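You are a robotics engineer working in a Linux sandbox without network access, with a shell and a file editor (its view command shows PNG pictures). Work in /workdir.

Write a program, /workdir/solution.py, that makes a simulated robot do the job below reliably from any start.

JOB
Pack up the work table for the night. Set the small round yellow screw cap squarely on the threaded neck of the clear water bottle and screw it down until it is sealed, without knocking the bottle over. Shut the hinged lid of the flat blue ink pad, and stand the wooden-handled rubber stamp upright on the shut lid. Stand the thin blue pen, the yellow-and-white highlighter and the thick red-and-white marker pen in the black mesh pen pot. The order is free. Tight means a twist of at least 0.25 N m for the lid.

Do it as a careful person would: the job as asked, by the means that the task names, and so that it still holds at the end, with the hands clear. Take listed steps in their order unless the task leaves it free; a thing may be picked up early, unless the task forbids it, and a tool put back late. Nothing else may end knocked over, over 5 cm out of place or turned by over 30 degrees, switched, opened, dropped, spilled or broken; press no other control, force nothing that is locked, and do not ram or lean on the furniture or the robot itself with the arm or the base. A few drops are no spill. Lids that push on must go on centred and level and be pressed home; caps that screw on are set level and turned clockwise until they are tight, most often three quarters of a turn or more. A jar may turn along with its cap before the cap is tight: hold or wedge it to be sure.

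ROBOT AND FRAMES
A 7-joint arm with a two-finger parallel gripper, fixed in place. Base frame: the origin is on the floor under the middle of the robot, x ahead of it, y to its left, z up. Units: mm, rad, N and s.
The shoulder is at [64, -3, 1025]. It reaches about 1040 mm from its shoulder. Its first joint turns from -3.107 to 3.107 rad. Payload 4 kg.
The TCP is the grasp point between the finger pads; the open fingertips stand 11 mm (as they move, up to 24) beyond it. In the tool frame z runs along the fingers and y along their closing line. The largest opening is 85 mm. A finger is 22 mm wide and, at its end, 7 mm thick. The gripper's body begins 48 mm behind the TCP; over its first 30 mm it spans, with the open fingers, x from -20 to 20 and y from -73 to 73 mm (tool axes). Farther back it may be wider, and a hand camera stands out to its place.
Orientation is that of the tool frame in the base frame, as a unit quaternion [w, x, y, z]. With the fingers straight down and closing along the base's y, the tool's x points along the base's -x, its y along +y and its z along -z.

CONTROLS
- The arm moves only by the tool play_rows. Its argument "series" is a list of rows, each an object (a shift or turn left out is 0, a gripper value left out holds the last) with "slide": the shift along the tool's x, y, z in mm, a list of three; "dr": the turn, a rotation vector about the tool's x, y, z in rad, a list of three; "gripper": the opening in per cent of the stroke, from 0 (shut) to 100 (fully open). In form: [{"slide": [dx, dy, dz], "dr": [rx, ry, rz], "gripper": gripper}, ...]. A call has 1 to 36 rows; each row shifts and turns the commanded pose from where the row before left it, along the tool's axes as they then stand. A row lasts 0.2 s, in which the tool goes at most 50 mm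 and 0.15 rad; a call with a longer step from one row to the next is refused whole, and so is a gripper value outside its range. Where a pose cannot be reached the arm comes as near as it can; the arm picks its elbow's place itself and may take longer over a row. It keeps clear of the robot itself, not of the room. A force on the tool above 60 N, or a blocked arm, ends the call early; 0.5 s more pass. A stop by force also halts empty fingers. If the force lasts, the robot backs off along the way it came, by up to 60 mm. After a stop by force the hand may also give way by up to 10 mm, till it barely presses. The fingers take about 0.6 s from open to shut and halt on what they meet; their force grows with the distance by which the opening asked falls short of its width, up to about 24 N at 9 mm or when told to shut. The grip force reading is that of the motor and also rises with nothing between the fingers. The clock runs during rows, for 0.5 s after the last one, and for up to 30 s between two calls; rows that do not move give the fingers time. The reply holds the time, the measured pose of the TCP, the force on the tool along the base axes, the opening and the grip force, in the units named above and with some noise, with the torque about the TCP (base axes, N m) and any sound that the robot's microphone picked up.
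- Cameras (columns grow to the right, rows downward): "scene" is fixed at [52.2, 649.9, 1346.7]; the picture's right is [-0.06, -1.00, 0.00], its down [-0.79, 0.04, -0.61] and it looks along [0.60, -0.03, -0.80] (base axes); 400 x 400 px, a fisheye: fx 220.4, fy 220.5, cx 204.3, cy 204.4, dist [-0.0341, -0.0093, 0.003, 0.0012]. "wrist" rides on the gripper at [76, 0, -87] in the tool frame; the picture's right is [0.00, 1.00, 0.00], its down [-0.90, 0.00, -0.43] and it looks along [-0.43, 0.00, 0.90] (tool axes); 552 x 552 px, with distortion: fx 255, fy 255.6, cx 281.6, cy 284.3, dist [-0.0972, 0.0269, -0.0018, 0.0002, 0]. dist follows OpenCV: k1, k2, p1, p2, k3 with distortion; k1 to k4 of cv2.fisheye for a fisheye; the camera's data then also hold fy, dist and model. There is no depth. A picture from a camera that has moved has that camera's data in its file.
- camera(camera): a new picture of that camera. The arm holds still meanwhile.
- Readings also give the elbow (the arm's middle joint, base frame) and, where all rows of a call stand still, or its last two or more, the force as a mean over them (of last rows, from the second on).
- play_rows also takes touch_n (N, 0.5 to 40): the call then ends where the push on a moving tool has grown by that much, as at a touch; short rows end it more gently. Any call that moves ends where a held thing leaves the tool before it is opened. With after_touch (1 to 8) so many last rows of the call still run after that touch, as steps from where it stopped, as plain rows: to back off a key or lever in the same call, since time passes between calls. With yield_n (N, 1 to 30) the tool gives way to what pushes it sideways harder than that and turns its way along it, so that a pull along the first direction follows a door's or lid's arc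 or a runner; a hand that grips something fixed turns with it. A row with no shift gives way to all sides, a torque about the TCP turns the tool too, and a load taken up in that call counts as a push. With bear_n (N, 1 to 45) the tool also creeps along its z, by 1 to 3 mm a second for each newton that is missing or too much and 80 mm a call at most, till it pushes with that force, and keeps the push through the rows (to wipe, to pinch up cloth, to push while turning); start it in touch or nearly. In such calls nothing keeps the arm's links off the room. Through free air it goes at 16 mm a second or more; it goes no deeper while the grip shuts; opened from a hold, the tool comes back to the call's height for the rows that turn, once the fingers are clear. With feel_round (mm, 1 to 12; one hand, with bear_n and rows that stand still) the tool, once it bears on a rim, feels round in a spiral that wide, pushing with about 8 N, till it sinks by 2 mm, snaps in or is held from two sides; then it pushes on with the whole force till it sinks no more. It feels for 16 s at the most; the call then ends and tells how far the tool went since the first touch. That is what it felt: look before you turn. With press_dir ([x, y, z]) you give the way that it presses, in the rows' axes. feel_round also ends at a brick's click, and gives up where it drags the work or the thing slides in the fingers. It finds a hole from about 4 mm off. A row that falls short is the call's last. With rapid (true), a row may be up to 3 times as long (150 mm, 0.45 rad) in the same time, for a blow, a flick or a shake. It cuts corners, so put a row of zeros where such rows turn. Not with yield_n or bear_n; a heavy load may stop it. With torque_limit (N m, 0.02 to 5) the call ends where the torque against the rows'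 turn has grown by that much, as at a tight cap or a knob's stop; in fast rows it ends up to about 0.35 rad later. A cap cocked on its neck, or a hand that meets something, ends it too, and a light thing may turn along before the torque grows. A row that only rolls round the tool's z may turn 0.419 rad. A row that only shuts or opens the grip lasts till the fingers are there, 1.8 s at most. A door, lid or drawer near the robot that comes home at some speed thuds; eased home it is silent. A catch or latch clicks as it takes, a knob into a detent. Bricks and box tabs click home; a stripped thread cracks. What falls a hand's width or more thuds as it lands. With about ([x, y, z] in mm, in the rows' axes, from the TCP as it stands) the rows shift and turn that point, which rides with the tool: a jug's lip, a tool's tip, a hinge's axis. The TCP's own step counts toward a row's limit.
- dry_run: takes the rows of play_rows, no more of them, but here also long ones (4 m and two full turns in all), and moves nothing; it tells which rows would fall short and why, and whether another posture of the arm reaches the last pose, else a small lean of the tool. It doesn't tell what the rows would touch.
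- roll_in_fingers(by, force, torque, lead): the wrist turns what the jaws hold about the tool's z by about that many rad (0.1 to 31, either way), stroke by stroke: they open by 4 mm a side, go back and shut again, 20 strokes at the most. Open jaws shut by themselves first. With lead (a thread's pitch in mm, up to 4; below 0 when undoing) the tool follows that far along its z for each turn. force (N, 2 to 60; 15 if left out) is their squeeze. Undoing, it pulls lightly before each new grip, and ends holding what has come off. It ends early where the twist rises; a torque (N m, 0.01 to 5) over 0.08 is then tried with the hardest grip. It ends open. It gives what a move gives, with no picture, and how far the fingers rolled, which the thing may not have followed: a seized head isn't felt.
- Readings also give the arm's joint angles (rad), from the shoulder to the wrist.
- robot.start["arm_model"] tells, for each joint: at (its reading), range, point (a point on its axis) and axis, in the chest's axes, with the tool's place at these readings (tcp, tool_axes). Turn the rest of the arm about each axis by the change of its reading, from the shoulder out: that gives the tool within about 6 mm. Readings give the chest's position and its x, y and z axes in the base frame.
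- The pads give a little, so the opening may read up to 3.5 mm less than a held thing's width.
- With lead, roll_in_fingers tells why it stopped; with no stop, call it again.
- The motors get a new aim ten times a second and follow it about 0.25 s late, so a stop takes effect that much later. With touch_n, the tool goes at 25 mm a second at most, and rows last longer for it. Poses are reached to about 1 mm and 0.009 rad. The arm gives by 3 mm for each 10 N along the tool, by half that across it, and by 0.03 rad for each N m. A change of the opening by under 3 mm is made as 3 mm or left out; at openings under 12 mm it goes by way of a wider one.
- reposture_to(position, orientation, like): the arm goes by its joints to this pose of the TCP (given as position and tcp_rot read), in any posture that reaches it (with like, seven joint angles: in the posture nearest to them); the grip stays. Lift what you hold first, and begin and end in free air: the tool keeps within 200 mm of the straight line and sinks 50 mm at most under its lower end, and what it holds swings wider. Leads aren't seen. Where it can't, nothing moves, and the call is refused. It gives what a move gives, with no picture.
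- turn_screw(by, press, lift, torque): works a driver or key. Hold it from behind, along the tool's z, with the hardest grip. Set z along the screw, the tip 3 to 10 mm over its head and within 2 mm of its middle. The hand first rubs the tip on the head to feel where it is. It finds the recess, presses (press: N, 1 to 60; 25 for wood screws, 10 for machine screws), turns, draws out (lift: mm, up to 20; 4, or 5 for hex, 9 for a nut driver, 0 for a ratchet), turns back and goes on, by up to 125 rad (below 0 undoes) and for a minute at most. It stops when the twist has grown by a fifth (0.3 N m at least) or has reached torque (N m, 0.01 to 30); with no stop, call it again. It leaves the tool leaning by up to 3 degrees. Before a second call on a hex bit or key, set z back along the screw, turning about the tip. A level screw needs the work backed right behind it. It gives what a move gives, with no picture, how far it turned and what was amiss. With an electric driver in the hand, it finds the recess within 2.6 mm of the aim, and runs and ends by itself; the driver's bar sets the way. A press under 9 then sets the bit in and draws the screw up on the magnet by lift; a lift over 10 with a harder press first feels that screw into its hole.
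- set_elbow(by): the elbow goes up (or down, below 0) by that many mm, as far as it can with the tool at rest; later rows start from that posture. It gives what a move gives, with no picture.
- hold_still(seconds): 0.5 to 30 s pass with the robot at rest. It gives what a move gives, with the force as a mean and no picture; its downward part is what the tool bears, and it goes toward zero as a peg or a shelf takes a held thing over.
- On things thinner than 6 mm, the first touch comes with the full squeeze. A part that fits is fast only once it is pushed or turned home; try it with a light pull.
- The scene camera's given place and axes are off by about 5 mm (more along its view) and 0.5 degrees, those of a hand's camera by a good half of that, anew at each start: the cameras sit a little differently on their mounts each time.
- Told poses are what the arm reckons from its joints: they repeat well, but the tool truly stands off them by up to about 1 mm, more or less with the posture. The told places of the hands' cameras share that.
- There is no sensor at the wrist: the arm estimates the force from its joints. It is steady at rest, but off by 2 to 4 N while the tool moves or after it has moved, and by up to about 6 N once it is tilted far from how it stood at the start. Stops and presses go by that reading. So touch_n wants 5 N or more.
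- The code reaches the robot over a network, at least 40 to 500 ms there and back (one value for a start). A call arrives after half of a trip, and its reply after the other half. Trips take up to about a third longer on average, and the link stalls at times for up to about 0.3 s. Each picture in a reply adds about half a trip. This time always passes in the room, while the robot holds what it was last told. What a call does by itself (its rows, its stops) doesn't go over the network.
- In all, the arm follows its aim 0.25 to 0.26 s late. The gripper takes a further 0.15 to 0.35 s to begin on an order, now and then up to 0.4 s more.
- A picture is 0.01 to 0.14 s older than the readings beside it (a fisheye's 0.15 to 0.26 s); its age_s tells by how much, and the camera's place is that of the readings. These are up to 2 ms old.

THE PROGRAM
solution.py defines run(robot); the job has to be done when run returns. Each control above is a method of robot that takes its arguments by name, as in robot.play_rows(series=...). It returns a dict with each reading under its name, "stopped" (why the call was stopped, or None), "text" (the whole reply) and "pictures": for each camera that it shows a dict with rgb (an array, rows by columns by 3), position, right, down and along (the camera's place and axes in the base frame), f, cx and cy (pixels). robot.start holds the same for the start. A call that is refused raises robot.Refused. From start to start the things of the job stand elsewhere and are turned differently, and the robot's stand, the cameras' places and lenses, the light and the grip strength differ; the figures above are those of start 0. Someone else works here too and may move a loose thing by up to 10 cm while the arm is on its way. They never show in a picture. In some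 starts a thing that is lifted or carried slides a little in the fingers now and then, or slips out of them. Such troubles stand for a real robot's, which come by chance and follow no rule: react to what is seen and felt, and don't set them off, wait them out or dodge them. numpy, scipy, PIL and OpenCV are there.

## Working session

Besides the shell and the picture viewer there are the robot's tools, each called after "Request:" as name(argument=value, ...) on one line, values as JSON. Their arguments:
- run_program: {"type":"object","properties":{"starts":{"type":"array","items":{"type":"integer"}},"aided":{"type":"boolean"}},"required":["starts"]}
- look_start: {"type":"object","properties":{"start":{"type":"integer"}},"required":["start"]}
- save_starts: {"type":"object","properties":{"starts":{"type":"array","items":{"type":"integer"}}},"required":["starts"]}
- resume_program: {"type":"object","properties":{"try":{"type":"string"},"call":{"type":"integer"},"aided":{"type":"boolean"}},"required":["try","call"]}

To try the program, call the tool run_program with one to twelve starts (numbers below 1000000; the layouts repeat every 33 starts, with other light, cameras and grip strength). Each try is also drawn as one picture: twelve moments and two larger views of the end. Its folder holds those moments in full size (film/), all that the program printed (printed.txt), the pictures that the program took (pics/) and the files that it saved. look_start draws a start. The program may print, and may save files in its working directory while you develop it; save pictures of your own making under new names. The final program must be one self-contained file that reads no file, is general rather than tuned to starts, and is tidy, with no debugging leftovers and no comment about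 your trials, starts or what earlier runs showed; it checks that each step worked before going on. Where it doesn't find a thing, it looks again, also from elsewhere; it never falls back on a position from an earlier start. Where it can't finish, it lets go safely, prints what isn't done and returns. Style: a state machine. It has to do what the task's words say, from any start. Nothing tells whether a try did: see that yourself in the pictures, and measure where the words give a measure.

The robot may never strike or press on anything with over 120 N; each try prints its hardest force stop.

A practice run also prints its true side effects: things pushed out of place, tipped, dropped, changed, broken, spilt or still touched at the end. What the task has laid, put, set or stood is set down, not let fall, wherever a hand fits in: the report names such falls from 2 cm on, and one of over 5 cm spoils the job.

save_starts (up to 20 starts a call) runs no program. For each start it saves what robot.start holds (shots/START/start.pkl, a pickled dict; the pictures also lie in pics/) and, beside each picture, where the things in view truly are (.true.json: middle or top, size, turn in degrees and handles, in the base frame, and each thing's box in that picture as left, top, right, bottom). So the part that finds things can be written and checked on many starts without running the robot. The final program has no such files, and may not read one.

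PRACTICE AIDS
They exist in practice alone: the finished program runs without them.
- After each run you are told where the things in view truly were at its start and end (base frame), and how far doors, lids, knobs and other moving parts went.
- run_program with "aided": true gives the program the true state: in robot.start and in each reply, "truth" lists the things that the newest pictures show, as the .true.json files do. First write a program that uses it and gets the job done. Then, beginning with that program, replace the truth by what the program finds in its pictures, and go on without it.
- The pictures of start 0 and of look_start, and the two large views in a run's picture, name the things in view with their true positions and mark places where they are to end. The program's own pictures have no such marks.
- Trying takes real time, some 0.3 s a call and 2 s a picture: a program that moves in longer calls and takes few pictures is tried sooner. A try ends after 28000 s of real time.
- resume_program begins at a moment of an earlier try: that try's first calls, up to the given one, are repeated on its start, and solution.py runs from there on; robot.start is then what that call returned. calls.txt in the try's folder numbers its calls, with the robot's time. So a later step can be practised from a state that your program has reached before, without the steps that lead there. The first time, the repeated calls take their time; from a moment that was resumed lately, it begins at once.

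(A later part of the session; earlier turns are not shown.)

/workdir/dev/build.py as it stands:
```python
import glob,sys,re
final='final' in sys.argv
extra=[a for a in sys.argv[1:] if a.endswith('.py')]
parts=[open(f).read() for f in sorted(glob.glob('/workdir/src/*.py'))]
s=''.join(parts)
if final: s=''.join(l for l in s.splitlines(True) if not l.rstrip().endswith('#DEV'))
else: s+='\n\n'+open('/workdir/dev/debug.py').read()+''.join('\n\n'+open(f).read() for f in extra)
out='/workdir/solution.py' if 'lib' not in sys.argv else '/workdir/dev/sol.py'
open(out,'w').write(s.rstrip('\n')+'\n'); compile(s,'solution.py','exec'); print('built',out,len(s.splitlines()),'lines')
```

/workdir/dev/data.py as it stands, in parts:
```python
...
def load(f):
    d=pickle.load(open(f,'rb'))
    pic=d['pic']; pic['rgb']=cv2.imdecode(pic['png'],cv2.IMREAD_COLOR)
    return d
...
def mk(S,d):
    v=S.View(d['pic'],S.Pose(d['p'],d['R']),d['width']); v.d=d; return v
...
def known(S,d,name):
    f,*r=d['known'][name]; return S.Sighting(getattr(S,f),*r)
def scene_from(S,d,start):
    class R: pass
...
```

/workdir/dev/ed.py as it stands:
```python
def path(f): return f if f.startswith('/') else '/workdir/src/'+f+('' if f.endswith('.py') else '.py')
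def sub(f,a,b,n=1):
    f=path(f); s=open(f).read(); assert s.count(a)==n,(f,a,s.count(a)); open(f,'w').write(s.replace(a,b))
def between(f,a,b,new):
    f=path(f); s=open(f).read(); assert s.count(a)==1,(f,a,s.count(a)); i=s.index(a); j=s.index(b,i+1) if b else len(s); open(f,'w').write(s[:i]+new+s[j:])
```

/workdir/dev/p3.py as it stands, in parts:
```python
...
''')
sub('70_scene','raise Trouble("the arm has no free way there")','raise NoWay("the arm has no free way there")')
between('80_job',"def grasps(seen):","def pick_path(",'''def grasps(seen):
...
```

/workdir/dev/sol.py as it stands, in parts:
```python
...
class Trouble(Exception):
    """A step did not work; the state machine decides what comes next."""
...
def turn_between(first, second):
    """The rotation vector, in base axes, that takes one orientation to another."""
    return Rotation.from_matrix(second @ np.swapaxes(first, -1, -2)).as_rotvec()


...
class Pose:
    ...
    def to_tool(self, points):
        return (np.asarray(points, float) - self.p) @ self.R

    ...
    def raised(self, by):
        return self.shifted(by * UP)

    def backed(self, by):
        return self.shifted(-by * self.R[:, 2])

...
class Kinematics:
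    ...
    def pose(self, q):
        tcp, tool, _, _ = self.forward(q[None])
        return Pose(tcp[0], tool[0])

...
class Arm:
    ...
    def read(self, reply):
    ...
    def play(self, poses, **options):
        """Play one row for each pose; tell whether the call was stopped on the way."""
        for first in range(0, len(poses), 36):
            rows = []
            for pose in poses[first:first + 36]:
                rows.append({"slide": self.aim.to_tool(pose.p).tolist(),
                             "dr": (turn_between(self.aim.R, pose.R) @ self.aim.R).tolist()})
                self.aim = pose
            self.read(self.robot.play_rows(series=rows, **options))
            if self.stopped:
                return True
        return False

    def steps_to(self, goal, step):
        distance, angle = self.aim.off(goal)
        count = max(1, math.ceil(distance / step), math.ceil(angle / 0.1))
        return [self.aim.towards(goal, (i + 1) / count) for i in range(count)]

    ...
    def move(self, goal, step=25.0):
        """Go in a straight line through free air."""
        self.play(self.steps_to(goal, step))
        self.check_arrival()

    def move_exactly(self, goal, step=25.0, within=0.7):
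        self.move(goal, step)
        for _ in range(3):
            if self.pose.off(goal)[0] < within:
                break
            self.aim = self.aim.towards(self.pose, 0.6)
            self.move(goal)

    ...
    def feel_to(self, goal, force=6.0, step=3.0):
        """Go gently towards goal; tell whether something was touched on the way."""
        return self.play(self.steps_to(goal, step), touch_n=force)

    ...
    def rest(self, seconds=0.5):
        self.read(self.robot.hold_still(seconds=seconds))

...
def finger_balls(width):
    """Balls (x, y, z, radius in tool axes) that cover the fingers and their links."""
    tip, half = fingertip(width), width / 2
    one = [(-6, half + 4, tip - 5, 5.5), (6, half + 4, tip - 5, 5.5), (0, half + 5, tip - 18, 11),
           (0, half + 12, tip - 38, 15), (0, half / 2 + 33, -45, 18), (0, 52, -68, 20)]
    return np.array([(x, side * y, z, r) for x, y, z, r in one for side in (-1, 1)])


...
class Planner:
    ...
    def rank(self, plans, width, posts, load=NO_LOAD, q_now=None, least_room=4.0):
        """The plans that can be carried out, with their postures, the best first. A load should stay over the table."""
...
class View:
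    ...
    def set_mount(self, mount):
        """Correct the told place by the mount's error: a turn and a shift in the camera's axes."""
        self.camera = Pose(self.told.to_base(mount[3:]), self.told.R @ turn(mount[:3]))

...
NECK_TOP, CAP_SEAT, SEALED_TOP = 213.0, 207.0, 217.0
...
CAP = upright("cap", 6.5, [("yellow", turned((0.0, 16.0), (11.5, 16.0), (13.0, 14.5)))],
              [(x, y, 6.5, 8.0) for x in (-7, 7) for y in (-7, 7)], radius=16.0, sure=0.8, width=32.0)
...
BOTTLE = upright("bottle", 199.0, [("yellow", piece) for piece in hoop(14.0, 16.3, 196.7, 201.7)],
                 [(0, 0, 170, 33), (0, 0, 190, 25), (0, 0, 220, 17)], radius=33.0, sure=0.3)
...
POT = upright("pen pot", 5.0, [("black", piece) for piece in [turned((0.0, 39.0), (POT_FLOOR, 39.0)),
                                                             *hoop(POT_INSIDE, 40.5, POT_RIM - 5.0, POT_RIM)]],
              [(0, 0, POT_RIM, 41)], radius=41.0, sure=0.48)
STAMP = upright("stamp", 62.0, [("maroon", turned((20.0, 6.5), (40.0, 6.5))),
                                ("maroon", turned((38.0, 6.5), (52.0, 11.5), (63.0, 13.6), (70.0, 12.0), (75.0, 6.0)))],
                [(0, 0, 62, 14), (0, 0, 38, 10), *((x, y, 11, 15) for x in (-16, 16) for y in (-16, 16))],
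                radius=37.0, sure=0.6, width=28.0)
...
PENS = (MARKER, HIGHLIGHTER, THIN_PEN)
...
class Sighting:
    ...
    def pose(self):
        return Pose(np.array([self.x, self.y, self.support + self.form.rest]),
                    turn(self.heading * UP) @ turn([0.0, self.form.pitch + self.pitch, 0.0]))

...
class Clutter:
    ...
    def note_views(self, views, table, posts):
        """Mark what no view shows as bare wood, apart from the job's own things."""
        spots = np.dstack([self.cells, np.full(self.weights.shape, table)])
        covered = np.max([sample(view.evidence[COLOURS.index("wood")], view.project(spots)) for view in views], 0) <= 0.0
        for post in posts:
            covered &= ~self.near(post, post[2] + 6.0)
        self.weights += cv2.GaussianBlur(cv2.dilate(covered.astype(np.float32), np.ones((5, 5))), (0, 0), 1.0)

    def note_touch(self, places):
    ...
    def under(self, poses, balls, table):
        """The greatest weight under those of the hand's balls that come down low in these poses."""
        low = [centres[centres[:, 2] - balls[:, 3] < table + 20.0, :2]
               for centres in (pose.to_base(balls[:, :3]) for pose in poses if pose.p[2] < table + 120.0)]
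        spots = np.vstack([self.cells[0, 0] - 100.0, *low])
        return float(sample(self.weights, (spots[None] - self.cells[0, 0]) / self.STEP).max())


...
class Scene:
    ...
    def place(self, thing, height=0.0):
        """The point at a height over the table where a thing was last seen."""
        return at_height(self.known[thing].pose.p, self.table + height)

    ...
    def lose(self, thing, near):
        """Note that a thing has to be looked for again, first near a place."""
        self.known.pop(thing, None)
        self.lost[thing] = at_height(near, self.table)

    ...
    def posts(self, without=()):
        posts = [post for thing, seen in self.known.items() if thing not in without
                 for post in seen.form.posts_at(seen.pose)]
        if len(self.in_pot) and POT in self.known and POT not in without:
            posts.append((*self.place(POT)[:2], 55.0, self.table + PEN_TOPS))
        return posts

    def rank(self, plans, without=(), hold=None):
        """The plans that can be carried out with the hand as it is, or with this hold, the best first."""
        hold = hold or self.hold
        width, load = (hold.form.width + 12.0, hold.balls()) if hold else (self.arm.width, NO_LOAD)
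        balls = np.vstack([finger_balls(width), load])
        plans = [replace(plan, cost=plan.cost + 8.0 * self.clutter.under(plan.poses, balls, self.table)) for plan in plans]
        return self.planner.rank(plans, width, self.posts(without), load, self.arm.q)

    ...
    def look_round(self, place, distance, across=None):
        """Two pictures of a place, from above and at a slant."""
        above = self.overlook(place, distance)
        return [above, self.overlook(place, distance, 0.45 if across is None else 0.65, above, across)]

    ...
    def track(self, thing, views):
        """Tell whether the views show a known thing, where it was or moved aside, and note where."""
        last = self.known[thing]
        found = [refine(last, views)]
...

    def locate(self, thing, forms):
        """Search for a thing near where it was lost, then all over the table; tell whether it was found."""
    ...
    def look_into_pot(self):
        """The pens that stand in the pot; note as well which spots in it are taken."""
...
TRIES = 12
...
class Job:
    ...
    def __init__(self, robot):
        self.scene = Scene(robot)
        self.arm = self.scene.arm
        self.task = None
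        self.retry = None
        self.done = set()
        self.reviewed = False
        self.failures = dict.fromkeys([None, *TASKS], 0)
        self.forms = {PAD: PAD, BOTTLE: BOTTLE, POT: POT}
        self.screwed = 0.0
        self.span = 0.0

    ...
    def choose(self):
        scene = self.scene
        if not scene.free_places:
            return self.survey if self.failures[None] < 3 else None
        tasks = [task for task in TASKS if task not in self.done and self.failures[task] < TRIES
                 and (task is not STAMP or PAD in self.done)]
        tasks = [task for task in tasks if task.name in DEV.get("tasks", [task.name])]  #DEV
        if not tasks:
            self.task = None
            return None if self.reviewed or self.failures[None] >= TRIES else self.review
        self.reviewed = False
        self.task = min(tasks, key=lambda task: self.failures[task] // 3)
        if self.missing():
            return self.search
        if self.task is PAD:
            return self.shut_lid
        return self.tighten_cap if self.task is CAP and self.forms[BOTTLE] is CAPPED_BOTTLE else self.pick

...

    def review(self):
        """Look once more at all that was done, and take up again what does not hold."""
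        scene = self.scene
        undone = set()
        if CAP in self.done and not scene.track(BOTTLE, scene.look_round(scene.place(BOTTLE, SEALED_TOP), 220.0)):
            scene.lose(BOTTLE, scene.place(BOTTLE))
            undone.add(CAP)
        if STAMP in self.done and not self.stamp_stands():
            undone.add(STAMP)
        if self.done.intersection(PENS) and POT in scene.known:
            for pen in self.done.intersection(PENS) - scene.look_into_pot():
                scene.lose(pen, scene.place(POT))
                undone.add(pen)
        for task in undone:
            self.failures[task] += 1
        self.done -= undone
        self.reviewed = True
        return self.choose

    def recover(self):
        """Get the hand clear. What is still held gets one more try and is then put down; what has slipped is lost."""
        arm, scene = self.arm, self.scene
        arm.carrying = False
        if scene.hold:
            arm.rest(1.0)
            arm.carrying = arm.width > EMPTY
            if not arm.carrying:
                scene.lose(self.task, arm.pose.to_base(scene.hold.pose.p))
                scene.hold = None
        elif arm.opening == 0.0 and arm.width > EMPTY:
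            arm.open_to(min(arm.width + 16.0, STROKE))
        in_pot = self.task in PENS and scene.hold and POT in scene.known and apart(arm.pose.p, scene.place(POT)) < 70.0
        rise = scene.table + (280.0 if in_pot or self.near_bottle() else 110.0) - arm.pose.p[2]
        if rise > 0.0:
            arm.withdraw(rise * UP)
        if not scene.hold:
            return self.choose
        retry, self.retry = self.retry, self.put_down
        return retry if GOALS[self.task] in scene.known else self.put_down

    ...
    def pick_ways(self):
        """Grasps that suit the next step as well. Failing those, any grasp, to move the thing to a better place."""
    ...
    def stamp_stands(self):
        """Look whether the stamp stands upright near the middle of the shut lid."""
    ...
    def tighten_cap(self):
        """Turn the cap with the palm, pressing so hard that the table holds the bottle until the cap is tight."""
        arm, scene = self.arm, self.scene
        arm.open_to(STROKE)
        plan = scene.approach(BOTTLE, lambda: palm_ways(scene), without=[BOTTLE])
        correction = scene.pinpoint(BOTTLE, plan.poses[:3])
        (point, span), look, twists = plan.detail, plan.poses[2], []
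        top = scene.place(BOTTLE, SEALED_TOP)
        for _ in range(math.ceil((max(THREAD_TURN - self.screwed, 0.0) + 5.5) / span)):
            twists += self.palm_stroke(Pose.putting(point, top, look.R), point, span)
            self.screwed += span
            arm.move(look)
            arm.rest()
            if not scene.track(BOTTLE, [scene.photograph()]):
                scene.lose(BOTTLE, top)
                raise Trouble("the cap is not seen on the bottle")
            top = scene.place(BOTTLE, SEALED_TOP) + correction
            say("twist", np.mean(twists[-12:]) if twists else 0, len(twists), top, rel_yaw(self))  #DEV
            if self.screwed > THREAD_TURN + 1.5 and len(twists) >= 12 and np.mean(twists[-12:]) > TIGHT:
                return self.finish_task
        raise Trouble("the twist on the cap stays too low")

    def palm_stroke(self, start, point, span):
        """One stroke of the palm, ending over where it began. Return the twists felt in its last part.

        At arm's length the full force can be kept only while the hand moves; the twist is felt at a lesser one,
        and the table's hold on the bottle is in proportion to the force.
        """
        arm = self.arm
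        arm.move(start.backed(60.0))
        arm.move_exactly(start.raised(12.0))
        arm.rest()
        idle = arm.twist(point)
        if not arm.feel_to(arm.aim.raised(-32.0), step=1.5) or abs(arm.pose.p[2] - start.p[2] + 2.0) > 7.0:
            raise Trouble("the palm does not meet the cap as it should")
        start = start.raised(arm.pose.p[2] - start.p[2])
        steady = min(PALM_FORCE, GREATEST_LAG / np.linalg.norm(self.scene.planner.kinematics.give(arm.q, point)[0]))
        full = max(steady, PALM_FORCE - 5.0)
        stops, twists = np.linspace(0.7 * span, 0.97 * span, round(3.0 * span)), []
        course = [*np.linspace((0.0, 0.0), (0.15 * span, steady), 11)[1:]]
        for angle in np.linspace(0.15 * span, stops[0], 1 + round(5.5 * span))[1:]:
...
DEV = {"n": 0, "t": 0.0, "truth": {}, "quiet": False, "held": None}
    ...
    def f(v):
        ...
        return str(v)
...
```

View /workdir/pics/m.png

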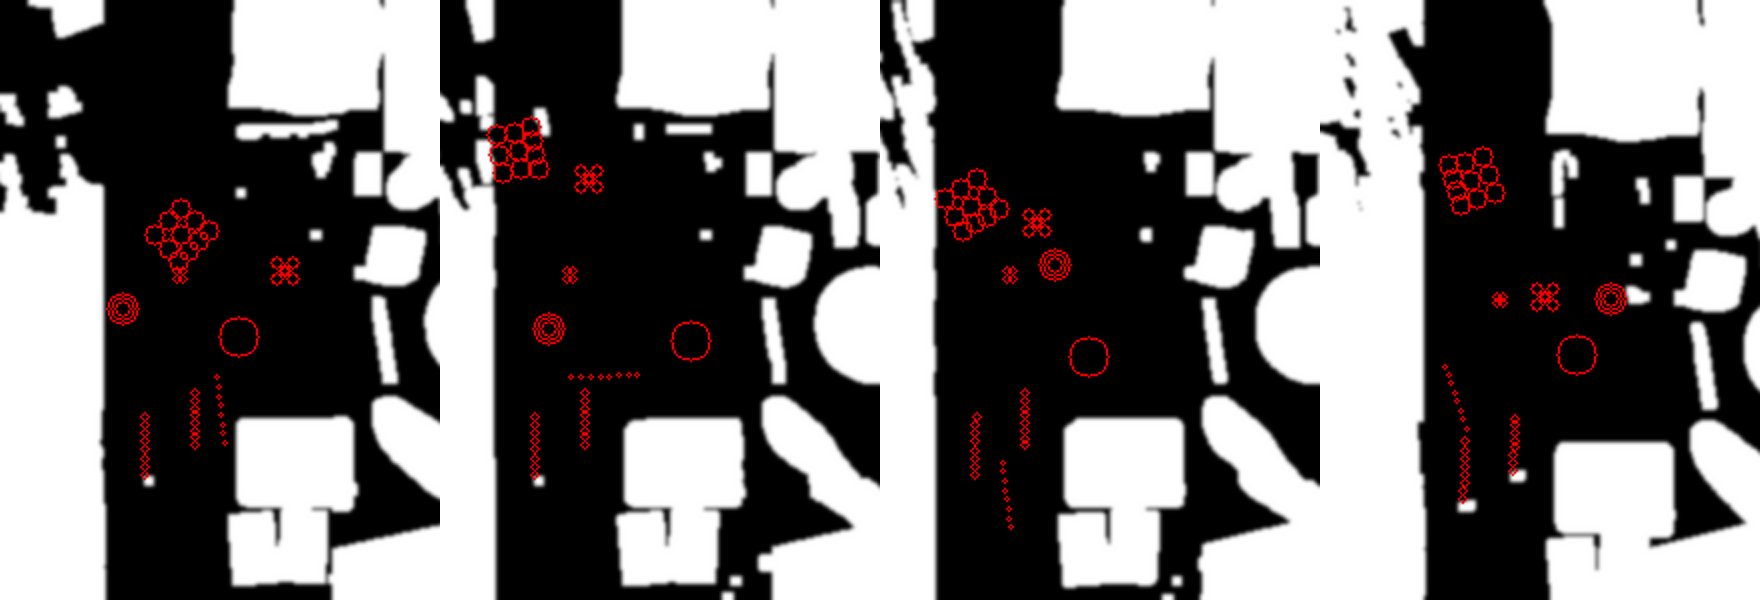

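```bash
cd /workdir && python3 - <<'EOF'
import sys; sys.path.insert(0,'dev')
from ed import *
sub('70_scene','''        self.weights += cv2.GaussianBlur(cv2.dilate(covered.astype(np.float32), np.ones((5, 5))), (0, 0), 1.0)
''','''        solid = cv2.erode(covered.astype(np.float32), np.ones((3, 3)))
        self.weights += cv2.GaussianBlur(cv2.dilate(solid, np.ones((7, 7))), (0, 0), 1.0)
''')
sub('80_job','''        raise Trouble("the twist on the cap stays too low")''','''        self.failures[CAP] += TRIES // 3
        raise Trouble("the twist on the cap stays too low")''')
EOF
python3 dev/build.py lib; cat > dev/t_dbg.py <<'EOF'
import sys; sys.path.insert(0,'dev')
from data import *
import sol as S, time
S.DEV['quiet']=True
for run,n,thing in (('044_start21',33,S.THIN_PEN),('044_start28',33,S.THIN_PEN),('044_start28',17,S.MARKER),('044_start45',24,S.HIGHLIGHTER)):
    st=int(run.split('start')[1]); f=lambda n: load(glob.glob('runs/%s/v%03d*'%(run,n))[0])
    d=f(7); j=scene_from(S,d,st); sc=j.scene; vs=[mk(S,f(k)) for k in range(1,7)]
    for v in vs: v.set_mount(d['mount'])
    sc.clutter.note_views(vs,sc.table,sc.posts()); cl=sc.clutter
    d=f(n); j=scene_from(S,d,st); sc=j.scene; sc.clutter=cl; j.task=thing; sc.arm.width=thing.width+21; sc.planner.front=400
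    t=time.time(); R=sc.rank(j.pick_ways(),[thing]); print(run,sc.known[thing].pose.p.round(),'%.1fs'%(time.time()-t))
    for p in R[:7:2]: print('  ',round(p.cost,1),p.poses[2].p.round(),p.poses[2].R[:,2].round(2),p.detail.__name__,round(cl.under(p.poses,S.finger_balls(sc.arm.width),sc.table),2))
EOF
python3 dev/t_dbg.py
```

```text
built /workdir/dev/sol.py 2068 lines
044_start21 [642. -21. 785.] 0.2s
   3.1 [647. -64. 808.] [-0.05  0.43 -0.9 ] stand_pen 0.23
   3.6 [646. -61. 807.] [-0.03  0.29 -0.96] stand_pen 0.21
   4.0 [637.  18. 807.] [ 0.03 -0.29 -0.96] stand_pen 0.0
   4.1 [647. -68. 807.] [-0.07  0.56 -0.83] stand_pen 0.26
044_start28 [530.  48. 785.] 0.1s
   3.8 [570.  49. 808.] [-0.3  -0.01 -0.96] stand_pen 0.0
   32.2 [487.  47. 805.] [ 0.  0. -1.] put_down 0.0
   32.7 [487.  47. 805.] [ 0.  0. -1.] put_down 0.0
   33.6 [570.  49. 808.] [-0.3  -0.01 -0.96] put_down 0.0
044_start28 [390. -91. 790.] 0.4s
   1.1 [ 389. -139.  808.] [ 0.01  0.43 -0.9 ] stand_pen 0.0
   2.6 [ 389. -139.  808.] [ 0.01  0.43 -0.9 ] stand_pen 0.0
   3.1 [391. -48. 808.] [-0.01 -0.3  -0.96] stand_pen 0.0
   3.5 [391. -44. 808.] [-0.01 -0.43 -0.9 ] stand_pen 0.0
044_start45 [588. -88. 789.] 0.1s
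   1.5 [589. -34. 808.] [-0.01 -0.43 -0.9 ] stand_pen 0.0
   2.0 [589. -34. 808.] [-0.01 -0.43 -0.9 ] stand_pen 0.0
   31.5 [589. -34. 808.] [-0.01 -0.43 -0.9 ] put_down 0.0
```

```bash
cd /workdir && python3 - <<'EOF'
import sys; sys.path.insert(0,'dev')
from ed import *
sub('70_scene','cv2.dilate(solid, np.ones((7, 7)))','cv2.dilate(solid, np.ones((9, 9)))')
between('80_job','''    def review(self):''','''    def recover(self):''','''    def review(self):
        """Look once more at all that was done, and take up again what does not hold."""
        scene = self.scene
        if CAP in self.done and not scene.track(BOTTLE, scene.look_round(scene.place(BOTTLE, SEALED_TOP), 220.0)):
            scene.lose(BOTTLE, scene.place(BOTTLE))
            return self.take_up_again([CAP])
        if STAMP in self.done and not self.stamp_stands():
            return self.take_up_again([STAMP])
        pens = self.done.intersection(PENS)
        if pens and POT not in scene.known and not scene.locate(POT, [POT]):
            raise Trouble("the pen pot is not to be seen")
        absent = pens and pens - scene.look_into_pot()
        for pen in absent:
            scene.lose(pen, scene.place(POT))
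        return self.take_up_again(absent) if absent else None

    def take_up_again(self, tasks):
        for task in tasks:
            self.done.remove(task)
            self.failures[task] += 1
        return self.choose

''')
sub('80_job','''            return None if self.reviewed or self.failures[None] >= TRIES else self.review
        self.reviewed = False
''','''            return self.review if self.failures[None] < 3 else None
''')
sub('80_job','''        self.reviewed = False
''','')
sub('80_job','''        arm.move(start.backed(60.0))
        arm.move_exactly(start.raised(12.0))
        arm.rest()
''','''        arm.move(start.backed(70.0))
        if arm.feel_to(start.raised(12.0), force=7.0, step=5.0):
            raise Trouble("a finger came down on something")
        arm.move_exactly(start.raised(12.0))
        arm.rest()
''')
between('20_arm','''        for first in range(0, len(poses), 36):''','''    def steps_to''','''        for first in range(0, len(poses), 36):
            path = [self.aim, *poses[first:first + 36]]
            rows = [{"slide": a.to_tool(b.p).tolist(), "dr": (turn_between(a.R, b.R) @ a.R).tolist()}
                    for a, b in zip(path, path[1:])]
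            try:
                reply = self.robot.play_rows(series=rows, **options)
            except self.robot.Refused as refusal:
                raise Trouble(f"a move was refused ({refusal})") from refusal
            self.aim = path[-1]
            self.read(reply)
            if self.stopped:
                return True
        return False

''')
EOF
python3 dev/build.py dev/x.py; python3 dev/build.py lib; grep -n "TROUBLE\|STOPPED\|inspect\|^\[[0-9]*\] find LY\|^\[[0-9]*\] find STAMP" runs/041_start4/log.txt | head -12 | cut -c1-170; awk '$2>90 && $2<150' runs/041_start4/calls.txt | head -40 | cut -c1-60 | tr '\n' ';'
```

```text
built /workdir/solution.py 2077 lines
built /workdir/dev/sol.py 2074 lines
12:[32] find STAMP 0.90/0.18 [693.8,266.1]    err 0.8,1.1,1.3 tilt 0 v6 
30:[80] find STAMP 0.94/0.00 [692.8,265.2]    err -0.2,0.2,1.3 tilt 0 v10 
37:[98] STOPPED the held thing left the tool; the commanded pose is now the measured one
38:[98] TROUBLE it slipped out of the fingers
44:[108] find LYING_STAMP 0.94/0.11 [401.5,489.4] 333  {'STAMP': 0.77} err 0.7,-0.1,0.9 tilt 88 v14 
47:[114] inspect [('LYING_STAMP', 0.96, 2276, np.float64(0.0), 0.0), ('LYING_STAMP', 0.97, 2303, np.float64(3.2), np.float64(0.06))]
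48:[114] find LYING_STAMP 0.96/0.00 [401.4,488.9] 333   err 0.7,-0.4,0.9 tilt 88 v16 
52:[118] find LYING_STAMP 0.96/0.00 [401.7,488.5] 334   err 1.0,-0.7,0.9 tilt 88 v17 
70:[163] TROUBLE the ink pad is not where it was seen
86:[194] find LYING_STAMP 0.96/0.00 [693.6,267.2] -33   err 1.5,-0.5,0.1 tilt 88 v28 
104:[246] TROUBLE the ink pad is not where it was seen
220:[666] find LYING_STAMP 0.96/0.00 [693.2,268.] -54   err 0.9,-1.2,0.4 tilt 88 v76 
36 90.4 s play_rows;37 92.5 s play_rows;38 92.8 s camera;39 94.4 s play_rows;40 96.0 s play_rows;41 98.2 s reposture_to;42 100.0 s hold_still;43 102.1 s reposture_to;44 102.4 s camera;45 107.6 s reposture_to;46 107.9 s camera;47 110.7 s reposture_to;48 111.0 s camera;49 113.6 s reposture_to;50 113.9 s camera;51 116.5 s play_rows;52 118.3 s reposture_to;53 118.6 s camera;54 120.4 s play_rows;55 121.4 s play_rows;56 121.7 s camera;57 123.9 s play_rows;58 126.7 s play_rows;59 127.7 s play_rows;60 128.8 s play_rows;61 130.9 s play_rows;62 131.2 s camera;63 132.8 s play_rows;64 134.2 s play_rows;65 135.6 s reposture_to;66 138.7 s reposture_to;67 141.8 s reposture_to;68 143.4 s reposture_to;69 143.7 s camera;70 146.9 s reposture_to;71 149.8 s reposture_to;
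```

```bash
cd /workdir && ls && wc -l src/* && ls runs | tail -20
```

```text
bak
dev
pics
runs
shots
solution.py
src
src_v1
start0
tab.py
    28 src/00_head.py
    90 src/10_geometry.py
   215 src/20_arm.py
   167 src/30_planner.py
   149 src/40_camera.py
   126 src/50_things.py
   181 src/60_finding.py
   334 src/70_scene.py
   715 src/80_job.py
  2005 total
041_start3
041_start4
041_start6
041_start8
041_start9
042_start3
043_start23
043_start29
043_start3
043_start4
043_start6
043_start9
044_start11
044_start13
044_start16
044_start19
044_start21
044_start28
044_start45
044_start59
```

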